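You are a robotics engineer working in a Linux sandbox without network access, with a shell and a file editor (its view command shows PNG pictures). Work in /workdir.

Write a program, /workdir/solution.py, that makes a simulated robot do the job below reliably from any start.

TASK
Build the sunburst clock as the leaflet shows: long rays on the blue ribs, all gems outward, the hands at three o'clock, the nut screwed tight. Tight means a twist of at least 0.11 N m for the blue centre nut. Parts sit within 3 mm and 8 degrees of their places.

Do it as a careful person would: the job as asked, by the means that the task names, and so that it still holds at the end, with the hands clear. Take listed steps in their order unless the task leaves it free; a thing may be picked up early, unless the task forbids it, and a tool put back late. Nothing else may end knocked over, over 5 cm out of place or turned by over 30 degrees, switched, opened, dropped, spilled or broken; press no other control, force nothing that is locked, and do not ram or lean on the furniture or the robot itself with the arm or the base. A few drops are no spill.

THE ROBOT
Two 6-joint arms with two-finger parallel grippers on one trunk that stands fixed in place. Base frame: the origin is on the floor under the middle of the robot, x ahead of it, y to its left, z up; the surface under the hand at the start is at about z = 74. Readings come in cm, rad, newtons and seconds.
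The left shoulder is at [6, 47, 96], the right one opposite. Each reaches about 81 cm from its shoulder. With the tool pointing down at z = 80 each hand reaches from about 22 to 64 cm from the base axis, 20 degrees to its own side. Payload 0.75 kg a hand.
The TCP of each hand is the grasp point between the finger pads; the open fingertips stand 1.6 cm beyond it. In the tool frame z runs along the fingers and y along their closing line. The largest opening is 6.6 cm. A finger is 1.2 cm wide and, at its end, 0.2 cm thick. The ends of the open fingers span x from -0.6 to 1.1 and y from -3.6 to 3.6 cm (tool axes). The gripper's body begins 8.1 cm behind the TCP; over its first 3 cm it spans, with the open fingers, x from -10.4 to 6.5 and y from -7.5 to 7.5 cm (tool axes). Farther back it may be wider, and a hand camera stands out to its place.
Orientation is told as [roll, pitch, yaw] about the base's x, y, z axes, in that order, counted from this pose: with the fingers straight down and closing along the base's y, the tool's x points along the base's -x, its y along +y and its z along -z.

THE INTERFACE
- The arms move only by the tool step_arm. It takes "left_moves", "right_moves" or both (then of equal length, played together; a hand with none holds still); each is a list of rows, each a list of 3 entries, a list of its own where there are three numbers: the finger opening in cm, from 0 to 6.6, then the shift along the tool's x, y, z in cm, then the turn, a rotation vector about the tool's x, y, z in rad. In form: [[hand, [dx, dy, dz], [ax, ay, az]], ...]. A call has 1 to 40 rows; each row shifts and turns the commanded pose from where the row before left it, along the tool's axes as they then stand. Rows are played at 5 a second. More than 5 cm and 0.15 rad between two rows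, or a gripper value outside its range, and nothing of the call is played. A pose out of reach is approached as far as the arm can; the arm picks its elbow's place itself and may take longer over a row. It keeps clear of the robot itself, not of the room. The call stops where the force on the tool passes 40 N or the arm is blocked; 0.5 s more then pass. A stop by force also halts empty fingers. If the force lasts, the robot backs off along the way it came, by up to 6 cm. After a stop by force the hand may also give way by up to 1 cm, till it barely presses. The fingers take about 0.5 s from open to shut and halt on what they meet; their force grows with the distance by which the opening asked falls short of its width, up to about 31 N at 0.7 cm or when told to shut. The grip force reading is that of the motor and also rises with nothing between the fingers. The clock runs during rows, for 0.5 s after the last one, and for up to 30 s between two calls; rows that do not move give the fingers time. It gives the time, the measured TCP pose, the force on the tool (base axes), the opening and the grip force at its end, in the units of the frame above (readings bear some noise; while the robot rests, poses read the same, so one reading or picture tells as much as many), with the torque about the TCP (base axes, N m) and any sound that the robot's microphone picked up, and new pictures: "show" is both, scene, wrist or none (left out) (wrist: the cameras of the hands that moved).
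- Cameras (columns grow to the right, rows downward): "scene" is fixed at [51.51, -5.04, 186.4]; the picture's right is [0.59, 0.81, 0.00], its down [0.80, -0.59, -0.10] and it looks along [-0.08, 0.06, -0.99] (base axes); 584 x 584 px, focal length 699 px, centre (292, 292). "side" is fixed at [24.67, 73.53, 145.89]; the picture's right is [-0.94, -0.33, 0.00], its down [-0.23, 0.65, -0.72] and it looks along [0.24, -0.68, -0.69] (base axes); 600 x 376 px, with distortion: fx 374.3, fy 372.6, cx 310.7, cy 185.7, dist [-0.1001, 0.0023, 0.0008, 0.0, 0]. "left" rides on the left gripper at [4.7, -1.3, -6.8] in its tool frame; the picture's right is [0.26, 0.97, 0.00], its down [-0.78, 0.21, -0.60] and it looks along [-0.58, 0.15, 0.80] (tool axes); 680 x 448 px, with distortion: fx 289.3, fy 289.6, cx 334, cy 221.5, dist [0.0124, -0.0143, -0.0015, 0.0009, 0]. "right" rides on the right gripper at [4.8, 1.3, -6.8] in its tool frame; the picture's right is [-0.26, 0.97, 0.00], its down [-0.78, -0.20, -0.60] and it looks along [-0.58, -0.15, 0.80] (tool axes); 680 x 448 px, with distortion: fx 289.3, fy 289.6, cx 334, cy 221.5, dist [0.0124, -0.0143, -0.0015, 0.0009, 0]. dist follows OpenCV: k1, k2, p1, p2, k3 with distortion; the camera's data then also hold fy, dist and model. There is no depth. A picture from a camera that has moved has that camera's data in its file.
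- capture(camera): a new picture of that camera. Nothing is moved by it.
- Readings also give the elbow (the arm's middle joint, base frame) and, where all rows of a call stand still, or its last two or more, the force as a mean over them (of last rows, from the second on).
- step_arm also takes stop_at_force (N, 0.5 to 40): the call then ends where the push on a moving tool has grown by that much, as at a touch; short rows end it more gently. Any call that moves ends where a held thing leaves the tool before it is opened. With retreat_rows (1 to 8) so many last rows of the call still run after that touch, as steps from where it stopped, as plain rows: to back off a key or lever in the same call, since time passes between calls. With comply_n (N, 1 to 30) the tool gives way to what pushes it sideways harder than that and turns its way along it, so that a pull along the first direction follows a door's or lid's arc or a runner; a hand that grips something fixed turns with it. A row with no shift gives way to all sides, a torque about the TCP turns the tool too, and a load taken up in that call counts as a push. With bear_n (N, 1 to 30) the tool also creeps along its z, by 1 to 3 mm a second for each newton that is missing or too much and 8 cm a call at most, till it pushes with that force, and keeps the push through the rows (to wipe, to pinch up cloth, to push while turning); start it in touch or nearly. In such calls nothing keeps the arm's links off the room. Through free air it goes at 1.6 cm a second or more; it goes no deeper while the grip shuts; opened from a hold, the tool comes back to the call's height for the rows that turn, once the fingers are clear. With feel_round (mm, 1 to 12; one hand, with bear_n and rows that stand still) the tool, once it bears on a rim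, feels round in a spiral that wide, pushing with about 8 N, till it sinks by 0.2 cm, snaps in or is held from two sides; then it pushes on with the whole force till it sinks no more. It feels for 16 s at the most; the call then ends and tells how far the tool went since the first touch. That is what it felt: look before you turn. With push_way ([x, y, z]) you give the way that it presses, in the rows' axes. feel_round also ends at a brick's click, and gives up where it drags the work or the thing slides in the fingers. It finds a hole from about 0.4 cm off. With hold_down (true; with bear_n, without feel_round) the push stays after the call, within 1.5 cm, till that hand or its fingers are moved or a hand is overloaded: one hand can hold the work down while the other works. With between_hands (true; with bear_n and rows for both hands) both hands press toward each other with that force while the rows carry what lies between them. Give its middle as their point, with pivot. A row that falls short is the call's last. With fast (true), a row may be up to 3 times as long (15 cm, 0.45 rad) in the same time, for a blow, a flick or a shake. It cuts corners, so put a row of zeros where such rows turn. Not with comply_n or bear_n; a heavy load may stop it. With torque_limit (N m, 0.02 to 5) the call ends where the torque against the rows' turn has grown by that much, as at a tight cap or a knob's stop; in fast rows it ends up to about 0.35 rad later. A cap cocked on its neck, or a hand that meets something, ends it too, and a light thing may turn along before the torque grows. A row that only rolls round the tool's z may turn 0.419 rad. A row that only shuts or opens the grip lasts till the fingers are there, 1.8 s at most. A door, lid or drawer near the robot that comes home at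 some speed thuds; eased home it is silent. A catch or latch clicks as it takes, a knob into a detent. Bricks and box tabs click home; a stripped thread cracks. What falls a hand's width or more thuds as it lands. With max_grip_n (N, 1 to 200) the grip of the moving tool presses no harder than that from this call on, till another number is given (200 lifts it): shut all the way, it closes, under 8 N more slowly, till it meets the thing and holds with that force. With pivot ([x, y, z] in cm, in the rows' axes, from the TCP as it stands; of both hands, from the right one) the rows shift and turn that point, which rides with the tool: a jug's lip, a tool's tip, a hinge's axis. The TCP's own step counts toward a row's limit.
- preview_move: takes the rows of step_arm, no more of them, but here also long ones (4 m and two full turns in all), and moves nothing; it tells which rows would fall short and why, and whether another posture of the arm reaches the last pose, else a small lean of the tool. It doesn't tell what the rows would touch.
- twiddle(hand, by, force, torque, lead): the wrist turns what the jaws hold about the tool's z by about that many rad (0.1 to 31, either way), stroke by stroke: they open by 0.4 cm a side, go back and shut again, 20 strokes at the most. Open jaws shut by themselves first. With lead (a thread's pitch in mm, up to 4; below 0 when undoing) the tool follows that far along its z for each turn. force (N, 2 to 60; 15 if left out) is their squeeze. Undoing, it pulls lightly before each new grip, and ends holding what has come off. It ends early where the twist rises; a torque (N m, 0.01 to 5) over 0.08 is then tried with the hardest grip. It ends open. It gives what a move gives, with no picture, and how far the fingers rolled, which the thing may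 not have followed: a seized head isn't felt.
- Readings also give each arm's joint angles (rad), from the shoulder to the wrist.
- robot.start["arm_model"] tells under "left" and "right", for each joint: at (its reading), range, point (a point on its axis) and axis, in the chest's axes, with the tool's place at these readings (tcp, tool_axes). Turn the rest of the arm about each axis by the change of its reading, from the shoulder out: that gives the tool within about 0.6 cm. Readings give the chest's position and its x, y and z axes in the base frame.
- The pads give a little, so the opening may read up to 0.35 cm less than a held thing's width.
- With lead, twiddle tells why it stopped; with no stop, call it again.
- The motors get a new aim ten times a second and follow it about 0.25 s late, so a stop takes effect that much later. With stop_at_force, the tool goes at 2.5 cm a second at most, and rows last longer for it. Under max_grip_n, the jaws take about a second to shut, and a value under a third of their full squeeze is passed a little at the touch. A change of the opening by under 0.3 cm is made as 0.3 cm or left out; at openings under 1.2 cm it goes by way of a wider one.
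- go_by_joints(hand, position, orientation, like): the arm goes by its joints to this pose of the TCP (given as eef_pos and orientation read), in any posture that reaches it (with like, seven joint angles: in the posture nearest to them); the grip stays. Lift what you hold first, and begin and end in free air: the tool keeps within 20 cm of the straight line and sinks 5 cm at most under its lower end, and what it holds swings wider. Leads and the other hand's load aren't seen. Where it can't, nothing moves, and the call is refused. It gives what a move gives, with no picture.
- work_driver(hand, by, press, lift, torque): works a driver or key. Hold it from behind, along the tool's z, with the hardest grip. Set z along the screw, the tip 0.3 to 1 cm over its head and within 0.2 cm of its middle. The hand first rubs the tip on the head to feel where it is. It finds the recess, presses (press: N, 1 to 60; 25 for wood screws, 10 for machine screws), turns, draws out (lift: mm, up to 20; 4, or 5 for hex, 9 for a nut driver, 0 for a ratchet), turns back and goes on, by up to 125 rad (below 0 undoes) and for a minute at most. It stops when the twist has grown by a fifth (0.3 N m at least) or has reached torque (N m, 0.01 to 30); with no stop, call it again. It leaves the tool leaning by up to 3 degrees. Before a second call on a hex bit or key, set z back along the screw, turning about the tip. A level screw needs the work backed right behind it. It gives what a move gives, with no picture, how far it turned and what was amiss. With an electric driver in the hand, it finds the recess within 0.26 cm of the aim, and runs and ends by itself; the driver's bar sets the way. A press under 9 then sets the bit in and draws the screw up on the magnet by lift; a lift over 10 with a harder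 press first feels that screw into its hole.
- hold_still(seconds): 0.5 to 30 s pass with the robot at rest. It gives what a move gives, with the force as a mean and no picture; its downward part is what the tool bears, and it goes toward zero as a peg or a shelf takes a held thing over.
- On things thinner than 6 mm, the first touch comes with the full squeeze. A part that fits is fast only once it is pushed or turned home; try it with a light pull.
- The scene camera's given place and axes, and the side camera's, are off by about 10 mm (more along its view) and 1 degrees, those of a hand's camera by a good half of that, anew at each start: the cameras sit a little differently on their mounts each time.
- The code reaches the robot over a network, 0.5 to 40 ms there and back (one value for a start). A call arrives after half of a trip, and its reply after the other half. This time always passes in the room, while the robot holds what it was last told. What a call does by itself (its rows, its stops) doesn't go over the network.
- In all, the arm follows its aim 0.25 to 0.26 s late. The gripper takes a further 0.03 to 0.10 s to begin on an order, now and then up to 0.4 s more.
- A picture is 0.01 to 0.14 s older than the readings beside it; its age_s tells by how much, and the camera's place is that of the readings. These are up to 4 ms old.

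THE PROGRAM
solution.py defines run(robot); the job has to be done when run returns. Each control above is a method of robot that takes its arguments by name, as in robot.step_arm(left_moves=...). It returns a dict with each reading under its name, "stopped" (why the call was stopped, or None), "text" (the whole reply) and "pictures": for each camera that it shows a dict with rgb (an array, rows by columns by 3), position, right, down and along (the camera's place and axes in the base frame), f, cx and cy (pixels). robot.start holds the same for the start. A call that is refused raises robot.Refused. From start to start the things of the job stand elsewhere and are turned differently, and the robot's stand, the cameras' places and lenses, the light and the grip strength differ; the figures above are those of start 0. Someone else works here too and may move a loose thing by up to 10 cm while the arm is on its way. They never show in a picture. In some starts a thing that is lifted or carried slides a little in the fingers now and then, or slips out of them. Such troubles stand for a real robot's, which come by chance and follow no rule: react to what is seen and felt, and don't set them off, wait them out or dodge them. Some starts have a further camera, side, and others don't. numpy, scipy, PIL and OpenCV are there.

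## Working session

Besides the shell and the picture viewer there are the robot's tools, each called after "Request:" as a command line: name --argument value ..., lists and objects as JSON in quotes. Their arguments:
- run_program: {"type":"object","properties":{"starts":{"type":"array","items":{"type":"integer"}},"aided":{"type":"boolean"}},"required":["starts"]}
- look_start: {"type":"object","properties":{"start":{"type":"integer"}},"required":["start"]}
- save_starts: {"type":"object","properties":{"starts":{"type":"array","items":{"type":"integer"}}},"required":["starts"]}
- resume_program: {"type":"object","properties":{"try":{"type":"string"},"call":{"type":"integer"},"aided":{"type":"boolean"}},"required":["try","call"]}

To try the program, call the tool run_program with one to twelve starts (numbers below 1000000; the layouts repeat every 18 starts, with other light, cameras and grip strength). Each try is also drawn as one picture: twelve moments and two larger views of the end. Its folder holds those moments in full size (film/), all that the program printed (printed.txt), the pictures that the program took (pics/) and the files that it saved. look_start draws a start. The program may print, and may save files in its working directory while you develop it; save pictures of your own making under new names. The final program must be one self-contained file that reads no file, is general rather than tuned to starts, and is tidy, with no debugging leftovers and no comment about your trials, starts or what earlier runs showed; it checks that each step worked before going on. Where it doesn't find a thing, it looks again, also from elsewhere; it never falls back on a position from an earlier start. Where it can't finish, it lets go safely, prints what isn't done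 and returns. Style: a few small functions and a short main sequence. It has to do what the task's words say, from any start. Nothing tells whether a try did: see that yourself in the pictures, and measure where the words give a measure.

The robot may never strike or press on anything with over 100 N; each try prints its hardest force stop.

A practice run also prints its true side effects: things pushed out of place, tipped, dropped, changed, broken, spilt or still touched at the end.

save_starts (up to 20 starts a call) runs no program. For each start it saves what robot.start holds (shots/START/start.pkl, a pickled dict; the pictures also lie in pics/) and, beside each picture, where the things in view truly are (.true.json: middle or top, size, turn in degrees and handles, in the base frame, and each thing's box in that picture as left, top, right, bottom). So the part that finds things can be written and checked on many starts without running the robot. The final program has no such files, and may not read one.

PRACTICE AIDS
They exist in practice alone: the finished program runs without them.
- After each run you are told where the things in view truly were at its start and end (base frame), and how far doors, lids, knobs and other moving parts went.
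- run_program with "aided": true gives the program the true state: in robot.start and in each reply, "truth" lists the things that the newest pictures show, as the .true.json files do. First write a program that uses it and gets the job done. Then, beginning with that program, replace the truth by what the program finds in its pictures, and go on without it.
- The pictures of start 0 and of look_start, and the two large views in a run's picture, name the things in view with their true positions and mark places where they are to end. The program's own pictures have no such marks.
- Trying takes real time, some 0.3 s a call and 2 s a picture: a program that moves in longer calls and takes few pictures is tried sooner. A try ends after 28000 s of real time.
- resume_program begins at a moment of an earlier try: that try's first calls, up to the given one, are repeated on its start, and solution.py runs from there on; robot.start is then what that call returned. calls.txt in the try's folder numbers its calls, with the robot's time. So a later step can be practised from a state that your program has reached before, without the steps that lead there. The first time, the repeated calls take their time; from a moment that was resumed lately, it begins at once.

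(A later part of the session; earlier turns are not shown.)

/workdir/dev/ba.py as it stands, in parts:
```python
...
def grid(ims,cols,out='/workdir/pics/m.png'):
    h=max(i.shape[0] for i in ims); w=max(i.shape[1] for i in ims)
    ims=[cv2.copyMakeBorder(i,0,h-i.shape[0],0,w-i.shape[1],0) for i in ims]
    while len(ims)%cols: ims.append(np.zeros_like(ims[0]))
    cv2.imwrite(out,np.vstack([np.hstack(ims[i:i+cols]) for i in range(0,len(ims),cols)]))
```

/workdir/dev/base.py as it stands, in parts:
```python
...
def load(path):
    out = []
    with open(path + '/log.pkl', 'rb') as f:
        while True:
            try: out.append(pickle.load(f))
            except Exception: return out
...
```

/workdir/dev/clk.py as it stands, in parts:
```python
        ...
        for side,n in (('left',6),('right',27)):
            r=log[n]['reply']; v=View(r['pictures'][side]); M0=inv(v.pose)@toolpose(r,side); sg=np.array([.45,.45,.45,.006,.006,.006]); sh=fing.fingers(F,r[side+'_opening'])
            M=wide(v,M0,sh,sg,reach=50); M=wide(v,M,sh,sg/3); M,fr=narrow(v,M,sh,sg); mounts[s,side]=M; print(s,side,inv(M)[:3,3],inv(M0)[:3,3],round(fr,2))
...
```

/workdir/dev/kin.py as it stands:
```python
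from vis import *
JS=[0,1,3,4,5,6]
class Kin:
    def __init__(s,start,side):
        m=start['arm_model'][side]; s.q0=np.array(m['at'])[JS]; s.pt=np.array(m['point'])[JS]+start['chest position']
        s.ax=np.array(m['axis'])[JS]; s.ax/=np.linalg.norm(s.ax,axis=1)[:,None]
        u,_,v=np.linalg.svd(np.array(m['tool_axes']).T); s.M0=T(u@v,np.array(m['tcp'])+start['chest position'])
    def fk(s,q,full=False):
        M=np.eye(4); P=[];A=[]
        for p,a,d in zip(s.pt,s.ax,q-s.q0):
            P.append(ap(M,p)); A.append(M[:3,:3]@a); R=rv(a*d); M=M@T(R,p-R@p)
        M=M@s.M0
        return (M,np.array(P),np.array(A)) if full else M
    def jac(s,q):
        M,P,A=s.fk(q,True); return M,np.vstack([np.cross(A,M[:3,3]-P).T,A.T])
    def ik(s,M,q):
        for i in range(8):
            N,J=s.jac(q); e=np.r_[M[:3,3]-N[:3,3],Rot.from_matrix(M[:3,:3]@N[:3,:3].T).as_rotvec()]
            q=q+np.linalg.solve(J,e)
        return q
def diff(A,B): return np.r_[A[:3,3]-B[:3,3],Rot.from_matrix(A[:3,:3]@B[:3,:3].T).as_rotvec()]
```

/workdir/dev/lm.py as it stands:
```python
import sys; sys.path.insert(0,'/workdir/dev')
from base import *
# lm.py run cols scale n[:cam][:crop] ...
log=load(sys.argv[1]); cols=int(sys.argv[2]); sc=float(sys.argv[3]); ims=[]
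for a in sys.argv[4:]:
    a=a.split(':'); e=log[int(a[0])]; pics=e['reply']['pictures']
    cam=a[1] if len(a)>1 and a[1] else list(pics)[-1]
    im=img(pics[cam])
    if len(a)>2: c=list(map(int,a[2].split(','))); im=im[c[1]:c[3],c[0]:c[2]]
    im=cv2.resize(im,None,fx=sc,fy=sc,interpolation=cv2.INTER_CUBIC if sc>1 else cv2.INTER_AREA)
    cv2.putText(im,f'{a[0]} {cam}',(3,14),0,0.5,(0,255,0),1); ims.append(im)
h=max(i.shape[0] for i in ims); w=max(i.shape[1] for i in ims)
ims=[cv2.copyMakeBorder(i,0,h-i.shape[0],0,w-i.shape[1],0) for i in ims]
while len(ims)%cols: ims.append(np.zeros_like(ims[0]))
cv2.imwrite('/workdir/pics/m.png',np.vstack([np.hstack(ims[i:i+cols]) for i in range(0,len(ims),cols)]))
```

View /workdir/pics/a.png

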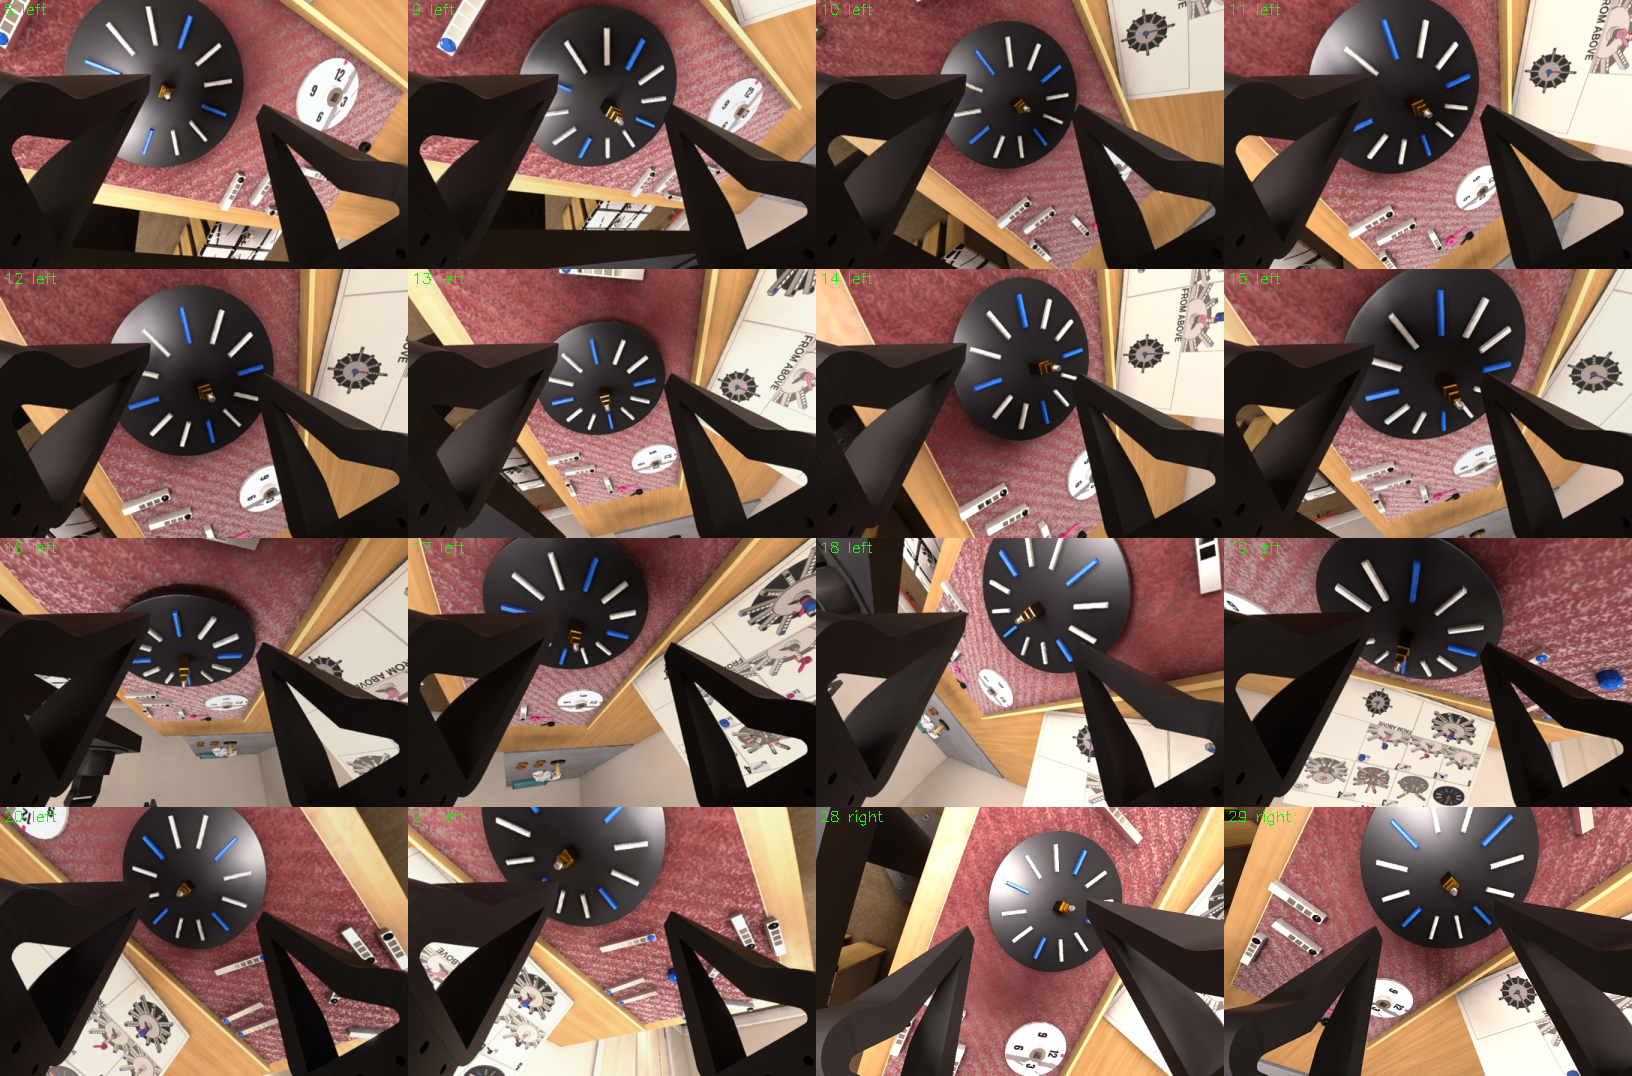

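```bash
cd /workdir/dev; cat > post1.py <<'E'
from ba import *
obs,mounts=pickle.load(open('clk.pkl','rb'))
c=[]
for o in obs:
    if o['frac']<.6: continue
    cam=inv(o['M'])[:3,3]; el=np.degrees(np.arctan2(cam[2]-3,np.hypot(*cam[:2]))); d=np.linalg.norm(cam-[0,0,3]); az=np.degrees(np.arctan2(cam[1],cam[0]))
    c.append((np.cos(np.radians(el))/d,o['s'],o['n'],round(el),round(d,1),round(az),o))
c.sort(key=lambda t:-t[0]); ims=[]
for t in c[:16]:
    print(t[1:6]); o=t[-1]; v=o['v']; a=np.radians(round(t[5]/90)*90); e=np.array([-np.sin(a),np.cos(a),0]); n=np.array([np.cos(a),np.sin(a),0])
    U,Z=np.meshgrid(np.arange(-1.6,1.6,.016),np.arange(6.6,-.6,-.016))
    P=U[...,None]*e+Z[...,None]*np.array([0,0,1])+n*.5
    uv=v.px(ap(o['M'],P)).astype(np.float32); im=cv2.remap((255*(v.im/255.)**.6).astype(np.uint8),uv[...,0],uv[...,1],cv2.INTER_CUBIC)
    for z in range(7): y=int((6.6-z)/.016); cv2.line(im,(0,y),(20,y),(0,255,0)); cv2.putText(im,str(z),(22,y+4),0,.4,(0,255,0))
    cv2.putText(im,str(t[1:6]),(2,12),0,.35,(0,255,255)); ims.append(im)
grid(ims,8)
E
python3 post1.py
```

```text
(12, 19, 32, np.float64(17.8), 172)
(3, 34, 31, np.float64(18.1), -144)
(12, 30, 21, np.float64(20.0), 170)
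(4, 9, 35, np.float64(18.1), 100)
(3, 31, 24, np.float64(20.5), 168)
(12, 15, 41, np.float64(17.2), 115)
(4, 18, 19, np.float64(22.1), 162)
(0, 19, 35, np.float64(19.6), 173)
(4, 11, 27, np.float64(22.2), 143)
(3, 38, 27, np.float64(22.4), -150)
(4, 32, 36, np.float64(20.4), -124)
(12, 18, 57, np.float64(14.0), 134)
(0, 15, 46, np.float64(17.9), 116)
(4, 16, 28, np.float64(24.1), 118)
(12, 16, 29, np.float64(24.4), 83)
(4, 20, 51, np.float64(17.6), 137)
```

View /workdir/pics/m.png

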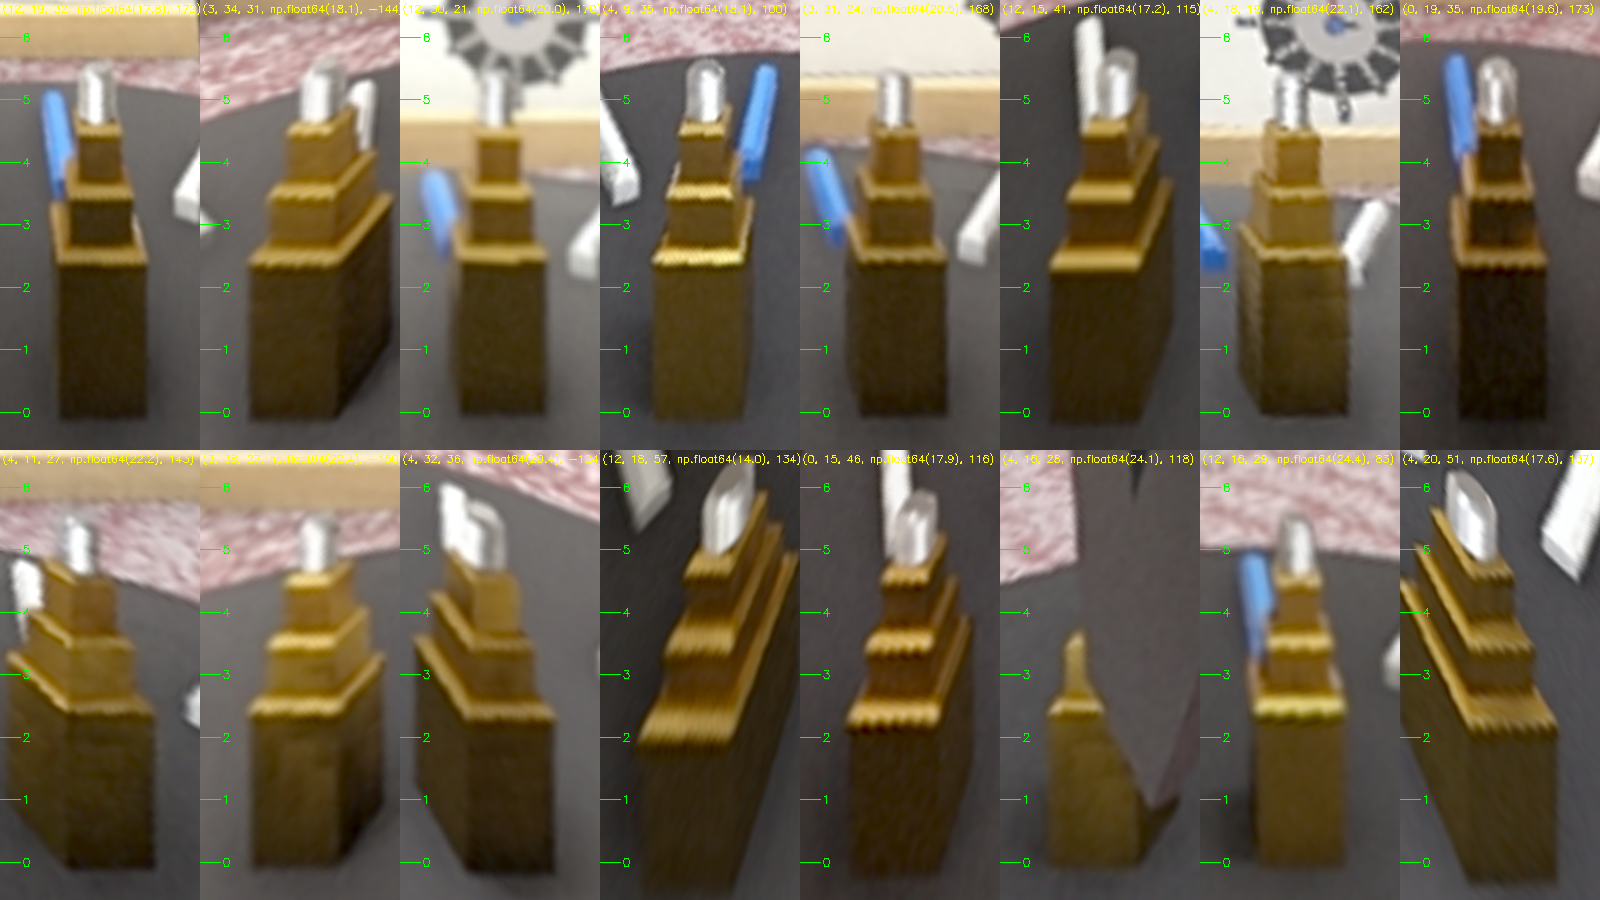

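```bash
cd /workdir; python3 dev/lm.py runs/004_start0 3 2.4 54:right:200,0,420,200 55:right:250,50,470,250 56:right:290,10,510,230 49:left:250,30,470,280 48:left:250,30,470,280 82:right:300,0,520,250; cp pics/m.png pics/a.png;  python3 dev/lm.py runs/004_start0 4 2.4 88:left:260,30,420,210 89:left:220,90,380,270 106:left:230,60,390,240 105:left:260,0,420,180 83:right:280,140,440,320 84:right:280,140,440,320 101:right:270,80,430,260 98:right:260,60,420,240 71:left:260,20,420,200 66:right:280,140,440,320 37:right:250,10,410,190 39:right:330,40,490,220; cp pics/m.png pics/b.png
```

```text
(no output)
```

View /workdir/pics/a.png

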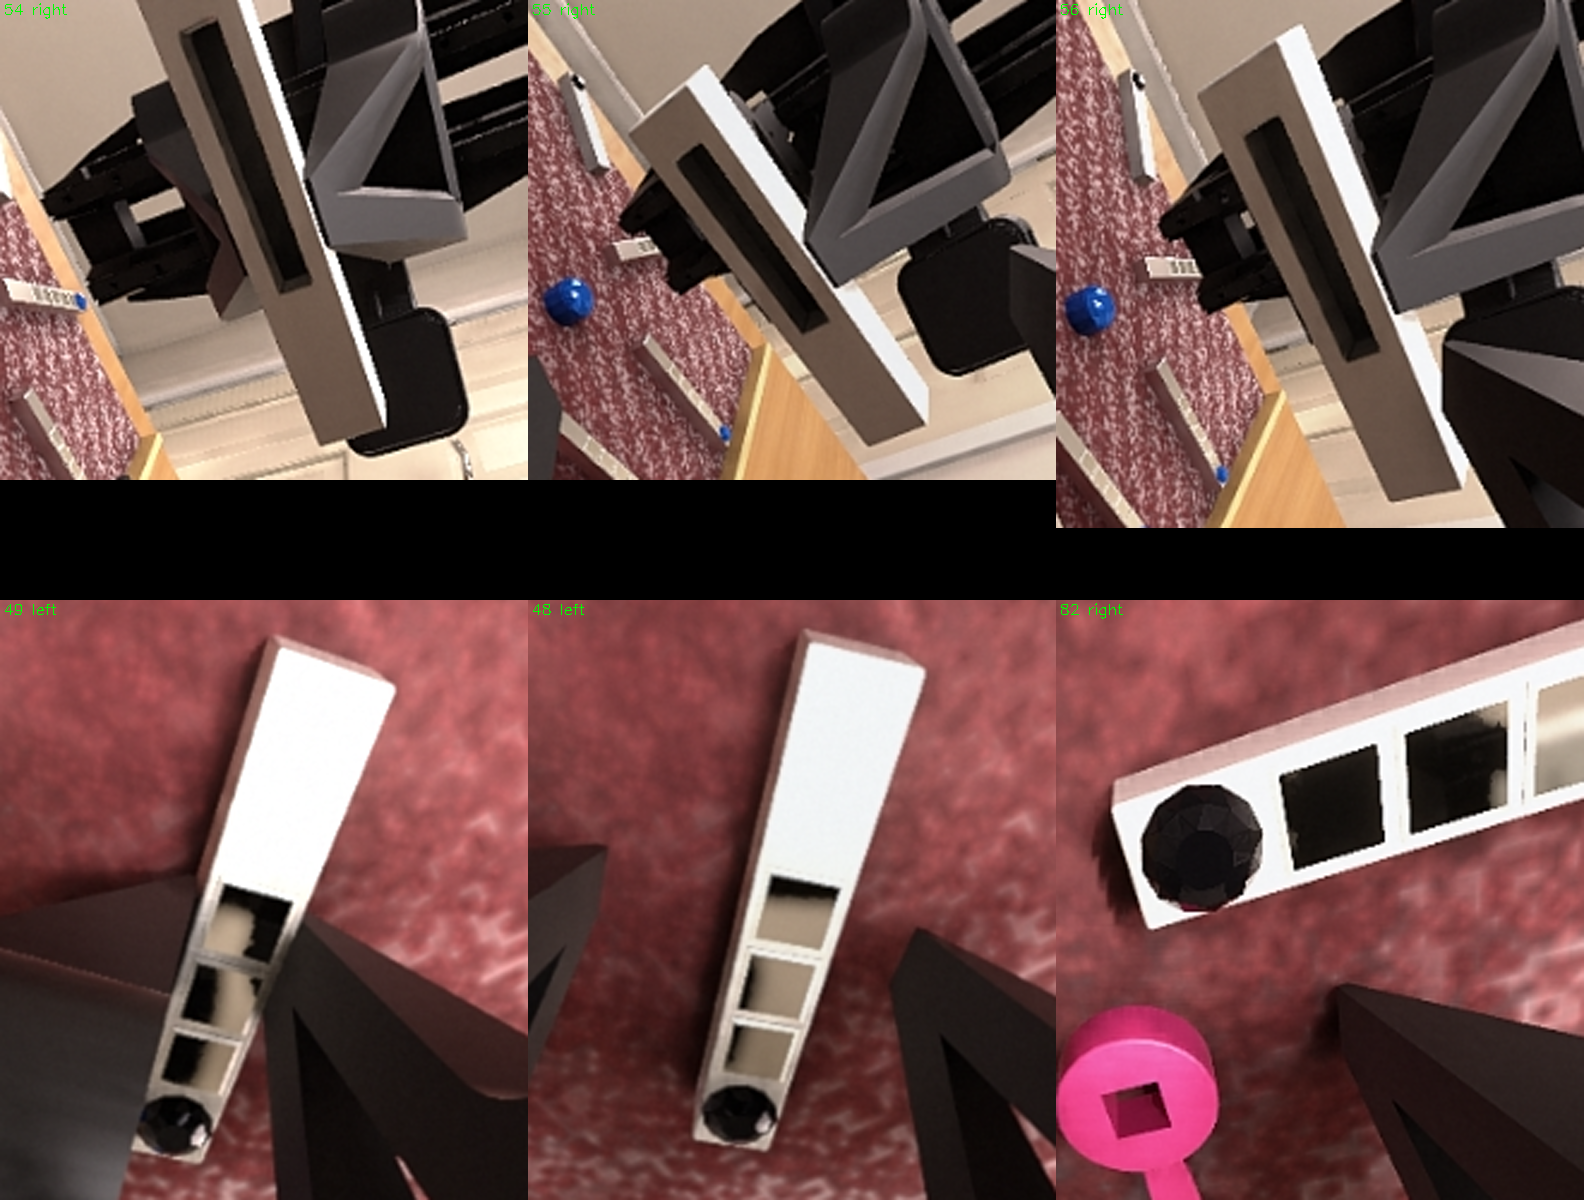

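View /workdir/pics/b.png

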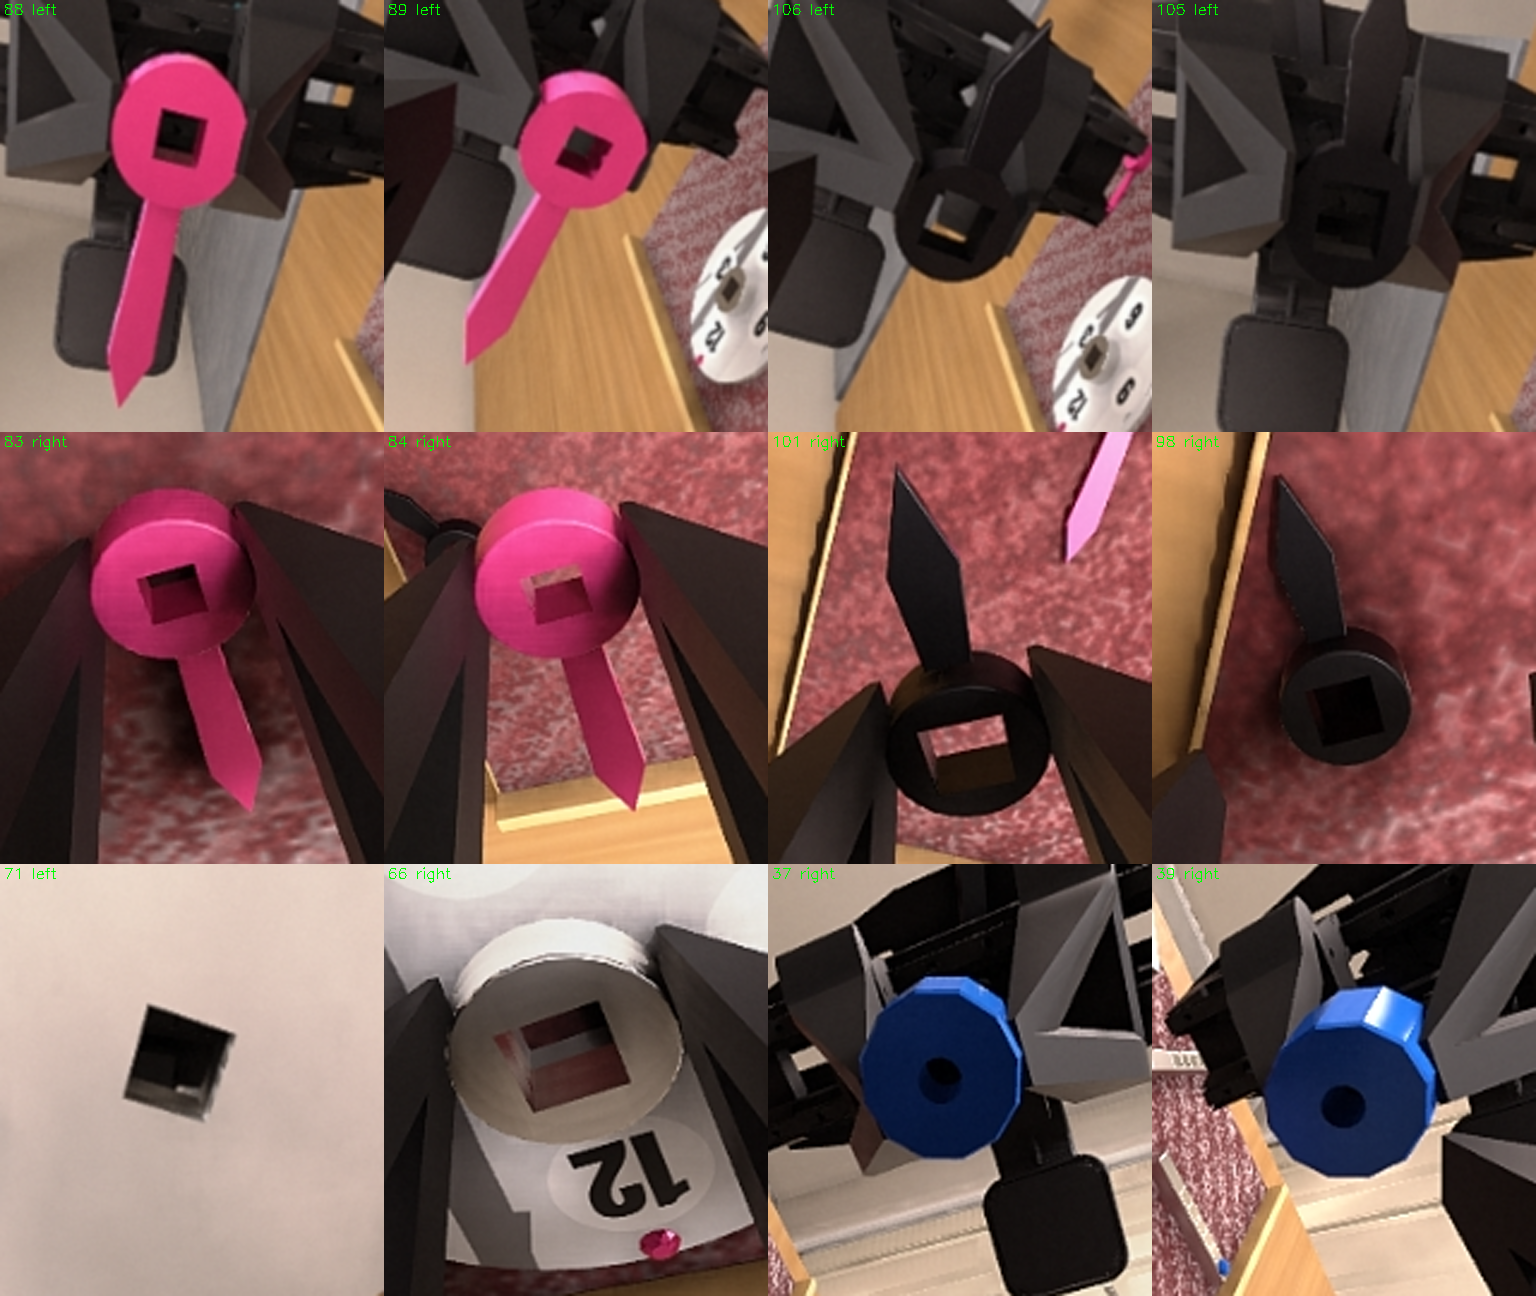

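```bash
cd /workdir/dev; cat > part1.py <<'E'
from ba import *
log=load('/workdir/runs/004_start0')
def raw(n,cam): 
    p=log[n]['reply']['pictures'][cam]; K=np.array([[p['f'],0,p['cx']],[0,p['fy'],p['cy']],[0,0,1]]); return img(p),K,np.array(p['dist'])
def rect(n,cam,obj,uv,xr,yr,z=0,res=.01):
    im,K,d=raw(n,cam); ok,r,t=cv2.solvePnP(np.float32(obj),np.float32(uv),K,d,flags=cv2.SOLVEPNP_SQPNP); r,t=cv2.solvePnPRefineLM(np.float32(obj),np.float32(uv),K,d,r,t)
    print(n,np.abs(cv2.projectPoints(np.float32(obj),r,t,K,d)[0][:,0]-uv).max(),t.T)
    X,Y=np.meshgrid(np.arange(*xr,res),np.arange(*yr,res)); q=cv2.projectPoints(np.stack([X,Y,X*0+z],-1).reshape(-1,3),r,t,K,d)[0].reshape(*X.shape,2).astype(np.float32)
    o=cv2.remap((255*(im/255.)**.6).astype(np.uint8),q[...,0],q[...,1],cv2.INTER_CUBIC); return o,(r,t,K,d)
def m(P,off,crop): return (np.array(P,float)-off+.5)/2.4-.5+crop
ims=[]
obj=[[0,.65,0],[0,-.65,0],[7.3,-.65,0],[7.3,.65,0]]
for n,cam,P,off,crop in [(56,'right',[(1198,95),(1278,43),(1463,489),(1390,501)],(1056,0),(290,10)),(55,'right',[(629,133),(686,85),(928,424),(869,446)],(528,0),(250,50)),
   (48,'left',[(808,641),(926,670),(769,1150),(694,1138)],(528,600),(250,30))]:
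    o,_=rect(n,cam,obj,m(P,off,crop),(-.5,8),(-1,1),res=.006)
    for x in range(9): cv2.line(o,(int((x+.5)/.006),0),(int((x+.5)/.006),30),(0,255,0)); cv2.putText(o,str(x),(int((x+.5)/.006)+3,25),0,.5,(0,255,0))
    g=o[...,1].astype(float)
    if n!=48:
        pr=g[:,300:700].mean(1); d=np.gradient(pr); print('across',[round(i*.006-1,3) for i in (d[90:166].argmin()+90,d[166:250].argmax()+166)])
        pr=g[140:190].mean(0); d=np.gradient(pr); print('along',[round(i*.006-.5,3) for i in (d[120:400].argmin()+120,d[700:1100].argmax()+700)])
    ims.append(o)
grid(ims,1)
E
python3 part1.py
```

```text
56 0.4382260640462192 [[ 0.979 -5.807  9.267]]
across [np.float64(-0.292), np.float64(0.314)]
along [np.float64(0.736), np.float64(4.444)]
55 0.27768707275390625 [[-1.154 -4.718 10.884]]
across [np.float64(-0.286), np.float64(0.32)]
along [np.float64(0.772), np.float64(4.492)]
48 0.2243245442708286 [[ 1.451 -4.278  7.389]]
```

View /workdir/pics/m.png

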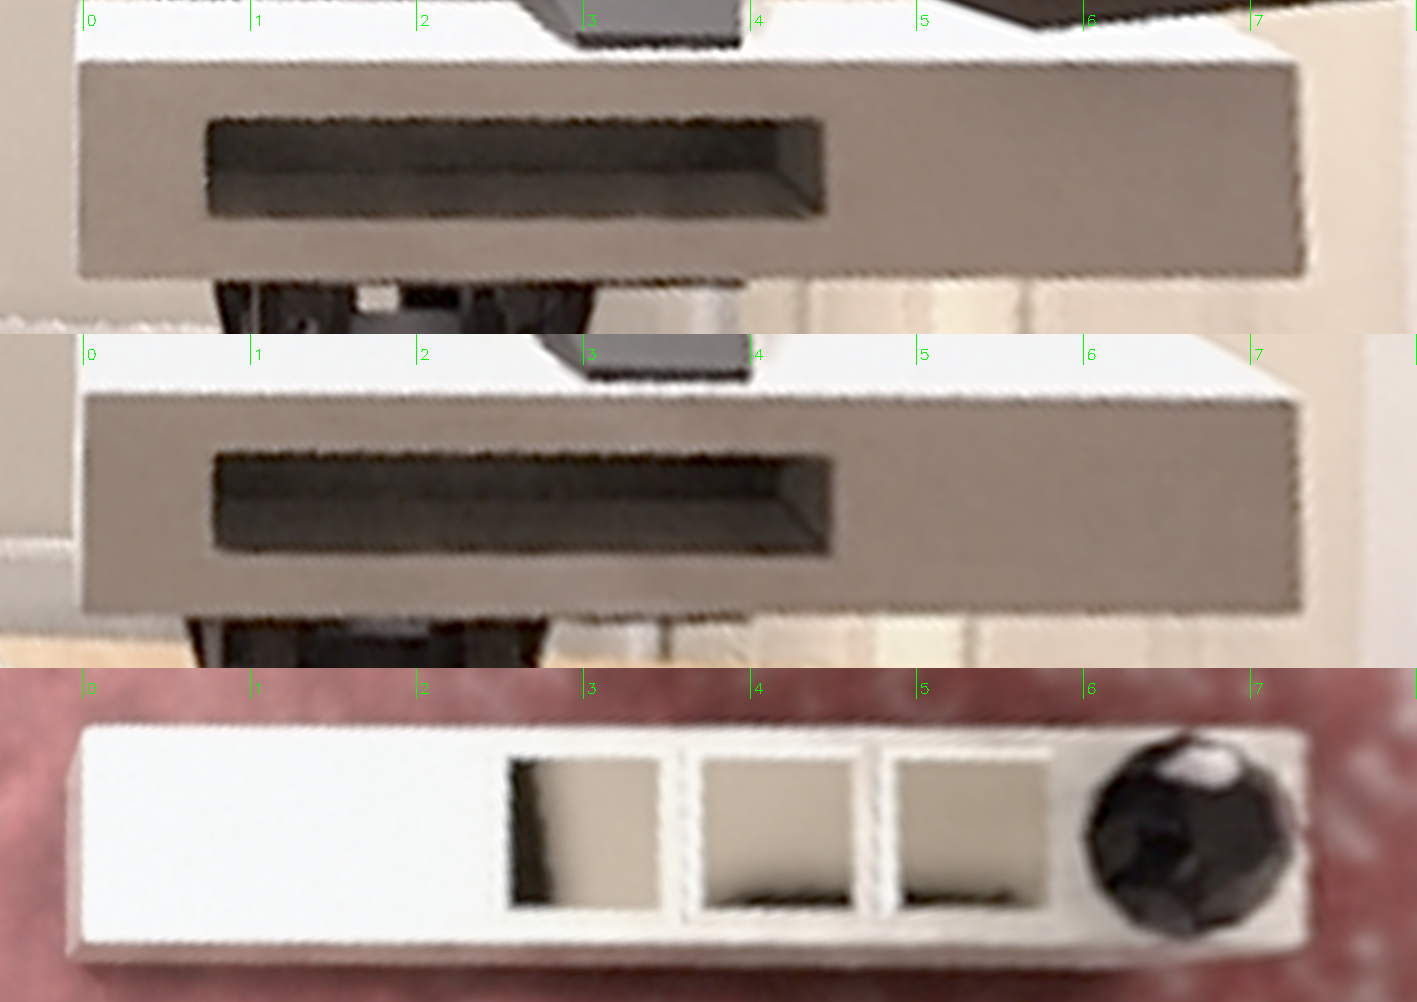

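```bash
cd /workdir
cd dev; python3 - <<'E'
from ba import *
for s in (0,5):
    r=pickle.load(open(f'/workdir/shots/{s}/start.pkl','rb'))
    print(r['arm_model']); print(r.keys()); print(r['text'][:300] if 'text' in r else '')
log=load('/workdir/runs/004_start0')
for e in log[26:36]+log[46:52]: print(e['n'],e['call'],{k:(v if 'moves' not in k else len(v)) for k,v in e['kw'].items()},e['reply'].get('left_eef_pos'),e['reply'].get('left_opening'),e['reply'].get('left_grip_force'),list(e['reply']['pictures']))
print(log[30]['reply']['text']); print(log[30]['reply']['truth'][:3])
E
```

```text
{'left': {'at': [0.47072, 0.04485, 0.0, 1.57341, -0.00122, 1.53798, 0.46722], 'range': [[-3.05433, 3.05433], [-1.81514, 1.22173], [0.0, 0.0], [0.03491, 3.10669], [-3.05433, 3.05433], [-1.8326, 2.19911], [-3.05433, 3.05433]], 'point': [[6.0, 47.0, -4.8], [6.0, 47.0, 0.0], [6.0, 47.0, 0.0], [12.5, 43.69, 29.7], [30.3, 34.63, 28.75], [39.21, 30.1, 28.28], [39.07, 30.18, 17.8]], 'axis': [[0.0, 0.0, -1.0], [0.4536, 0.8912, 0.0], [0.0, 0.0, 0.0], [0.4536, 0.8912, 0.0], [-0.8902, 0.453, 0.0475], [0.4536, 0.8912, 0.0012], [0.0126, -0.0078, 0.9999]], 'slides': [False, False, False, False, False, False, False], 'tcp': [38.96, 30.26, 8.31], 'tool_axes': [[-0.9999, 0.0028, 0.0119], [0.0028, 1.0, 0.0078], [-0.0118, 0.0078, -0.9999]]}, 'right': {'at': [1.08961, 0.51958, 0.0, 0.81524, 0.00052, 1.82352, 1.0849], 'range': [[-3.05433, 3.05433], [-1.81514, 1.22173], [0.0, 0.0], [0.03491, 3.10669], [-3.05433, 3.05433], [-1.8326, 2.19911], [-3.05433, 3.05433]], 'point': [[6.0, -47.0, -4.81], [6.0, -47.0, 0.0], [6.0, -47.0, 0.0], [15.28, -29.21, 23.08], [24.28, -11.98, 27.76], [28.78, -3.36, 30.1], [28.7, -3.51, 19.63]], 'axis': [[0.0, 0.0, 1.0], [-0.8865, 0.4628, 0.0], [0.0, 0.0, 0.0], [-0.8865, 0.4628,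 0.0], [0.4499, 0.8619, 0.2338], [-0.8865, 0.4626, 0.0006], [-0.0083, -0.0146, -0.9999]], 'slides': [False, False, False, False, False, False, False], 'tcp': [28.63, -3.65, 10.13], 'tool_axes': [[-1.0, -0.0041, 0.0076], [-0.0042, 0.9999, -0.0146], [-0.0075, -0.0146, -0.9999]]}}
dict_keys(['stopped', 'text', 'time', 'left_eef_pos', 'left_orientation', 'left_wrist_force', 'left_ft_torque', 'left_opening', 'left_grip_force', 'left_joint angles', 'left_elbow', 'right_eef_pos', 'right_orientation', 'right_wrist_force', 'right_ft_torque', 'right_opening', 'right_grip_force', 'right_joint angles', 'right_elbow', 'chest position', 'chest axes', 'pictures', 'arm_model'])
time: 0.0
left_eef_pos: [38.96, 30.24, 104.31]
left_orientation: [0.007, 0.012, -0.003]
left_wrist_force: [1.0, 0.1, -0.2]
left_ft_torque: [-0.01, 0.05, 0.0]
left_opening: 6.6
left_grip_force: 0.0
left_joint angles: [0.471, 0.045, 0.0, 1.574, -0.002, 1.538, 0.468]
left_elbow: [12.51, 43.68, 125.69]

{'left': {'at': [0.67527, -0.00419, 0.0, 1.50587, 0.00087, 1.65318, 0.67265], 'range': [[-3.05433, 3.05433], [-1.81514, 1.22173], [0.0, 0.0], [0.03491, 3.10669], [-3.05433, 3.05433], [-1.8326, 2.19911], [-3.05433, 3.05433]], 'point': [[6.0, 47.0, -4.8], [6.0, 47.0, 0.0], [6.0, 47.0, 0.0], [10.55, 43.36, 30.02], [26.13, 30.88, 31.4], [33.91, 24.65, 32.09], [33.8, 24.73, 21.62]], 'axis': [[0.0, 0.0, -1.0], [0.6251, 0.7806, 0.0], [0.0, 0.0, 0.0], [0.6251, 0.7806, 0.0], [-0.7787, 0.6236, -0.069], [0.6251, 0.7805, -0.0008], [0.0109, -0.0077, 0.9999]], 'slides': [False, False, False, False, False, False, False], 'tcp': [33.7, 24.8, 12.12], 'tool_axes': [[-0.9999, 0.0018, 0.0102], [0.0019, 1.0, 0.0077], [-0.0101, 0.0077, -0.9999]]}, 'right': {'at': [1.10148, 0.57544, 0.0, 0.78645, 0.00052, 1.79577, 1.09519], 'range': [[-3.05433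, 3.05433], [-1.81514, 1.22173], [0.0, 0.0], [0.03491, 3.10669], [-3.05433, 3.05433], [-1.8326, 2.19911], [-3.05433, 3.05433]], 'point': [[6.0, -47.0, -4.81], [6.0, -47.0, 0.0], [6.0, -47.0, 0.0], [15.64, -27.98, 21.93], [24.49, -10.53, 26.07], [28.92, -1.81, 28.15], [28.83, -1.96, 17.67]], 'axis': [[0.0, 0.0, 1.0], [-0.8919, 0.4522, 0.0], [0.0, 0.0, 0.0], [-0.8919, 0.4522, 0.0], [0.4424, 0.8725, 0.2073], [-0.8919, 0.4522, 0.0004], [-0.0077, -0.0142, -0.9999]], 'slides': [False, False, False, False, False, False, False], 'tcp': [28.77, -2.09, 8.18], 'tool_axes': [[-1.0, -0.0056, 0.007], [-0.0057, 0.9999, -0.0142], [-0.0069, -0.0142, -0.9999]]}}
dict_keys(['stopped', 'text', 'time', 'left_eef_pos', 'left_orientation', 'left_wrist_force', 'left_ft_torque', 'left_opening', 'left_grip_force', 'left_joint angles', 'left_elbow', 'right_eef_pos', 'right_orientation', 'right_wrist_force', 'right_ft_torque', 'right_opening', 'right_grip_force', 'right_joint angles', 'right_elbow', 'chest position', 'chest axes', 'pictures', 'arm_model'])
time: 0.0
left_eef_pos: [33.68, 24.77, 108.11]
left_orientation: [0.007, 0.01, -0.002]
left_wrist_force: [0.2, 0.1, 0.1]
left_ft_torque: [0.02, -0.05, 0.02]
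left_opening: 6.6
left_grip_force: 0.1
left_joint angles: [0.675, -0.003, 0.0, 1.506, 0.0, 1.653, 0.672]
left_elbow: [10.6, 43.4, 126.0]
right_
26 step_arm {'left_moves': 7} [53.96, 23.29, 76.82] 0.0 22.1 []
27 step_arm {'left_moves': 5} [53.98, 23.46, 76.66] 3.99 0.0 []
28 step_arm {'left_moves': 7} [53.71, 23.58, 88.49] 4.0 0.1 []
29 step_arm {'left_moves': 6} [43.59, 25.46, 85.59] 4.5 0.0 []
30 step_arm {'left_moves': 5, 'show': 'wrist'} [43.9, 25.26, 80.19] 4.5 0.1 ['left']
31 step_arm {'left_moves': 3, 'show': 'wrist'} [43.94, 25.24, 77.2] 4.5 0.1 ['left']
32 step_arm {'left_moves': 7, 'show': 'wrist'} [43.91, 25.33, 77.11] 2.31 30.5 ['left']
33 step_arm {'left_moves': 7, 'show': 'wrist'} [43.21, 25.79, 89.18] 2.31 31.1 ['left']
34 step_arm {'left_moves': 8} [40.23, 15.01, 96.5] 2.31 31.1 []
35 step_arm {'left_moves': 8, 'show': 'wrist'} [40.01, 5.09, 96.94] 2.31 30.8 ['left']
46 step_arm {'left_moves': 8} [36.6, 27.14, 85.7] 4.51 0.1 []
47 step_arm {'left_moves': 5, 'show': 'wrist'} [36.8, 26.95, 79.9] 4.51 0.0 ['left']
48 step_arm {'left_moves': 3, 'show': 'wrist'} [36.82, 27.01, 77.04] 4.51 0.1 ['left']
49 step_arm {'left_moves': 7, 'show': 'wrist'} [36.74, 27.09, 76.88] 1.22 31.2 ['left']
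50 step_arm {'left_moves': 7, 'show': 'wrist'} [36.36, 27.38, 89.35] 1.2 30.9 ['left']
51 step_arm {'left_moves': 10} [39.77, 15.15, 96.97] 1.2 31.4 []
time: 56.3
left_eef_pos: [43.9, 25.26, 80.19]
left_orientation: [-0.005, -0.01, 0.002]
left_wrist_force: [1.4, -1.1, 2.5]
left_mean force: [1.17, -0.93, 2.43]
left_ft_torque: [0.05, 0.18, 0.04]
left_opening: 4.5
left_grip_force: 0.1
left_joint angles: [0.522, 0.522, 0.0, 1.728, 0.0, 0.88, 0.522]
left_elbow: [23.5, 36.99, 118.99]
right_eef_pos: [39.88, -14.87, 96.66]
right_orientation: [0.804, 0.014, -0.001]
right_wrist_force: [2.8, 2.3, -2.7]
right_mean force: [3.55, 2.29, -1.83]
right_ft_torque: [0.03, -0.01, -0.1]
right_opening: 6.58
right_grip_force: 0.1
right_joint angles: [0.48, 0.197, 0.0, 1.85, 0.941, 0.92, -0.047]
right_elbow: [16.4, -41.59, 124.31]
left joints allow a turn about the tool's z of: [3.491, -2.443]
chest position: [-0.01, -0.03, 95.99]
chest axes: [[1.0, 0.0, 0.0], [0.0, 1.0, 0.0], [0.0, 0.0, 1.0]]
[{'name': 'long ray', 'centre': [46.2, 37.0, 75.8], 'size': [1.3, 9.8, 1.5], 'yaw': -25.0, 'tilt': 0, 'foot_top_z': [75.0, 76.5]}, {'name': 'short ray', 'centre': [38.8, -34.0, 75.8], 'size': [1.3, 7.3, 1.5], 'yaw': -179.0, 'tilt': 0, 'foot_top_z': [75.0, 76.5]}, {'name': 'short ray', 'centre': [28.7, -31.2, 75.8], 'size': [1.3, 7.3, 1.5], 'yaw': -2.0, 'tilt': 0, 'foot_top_z': [75.0, 76.5]}]
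```

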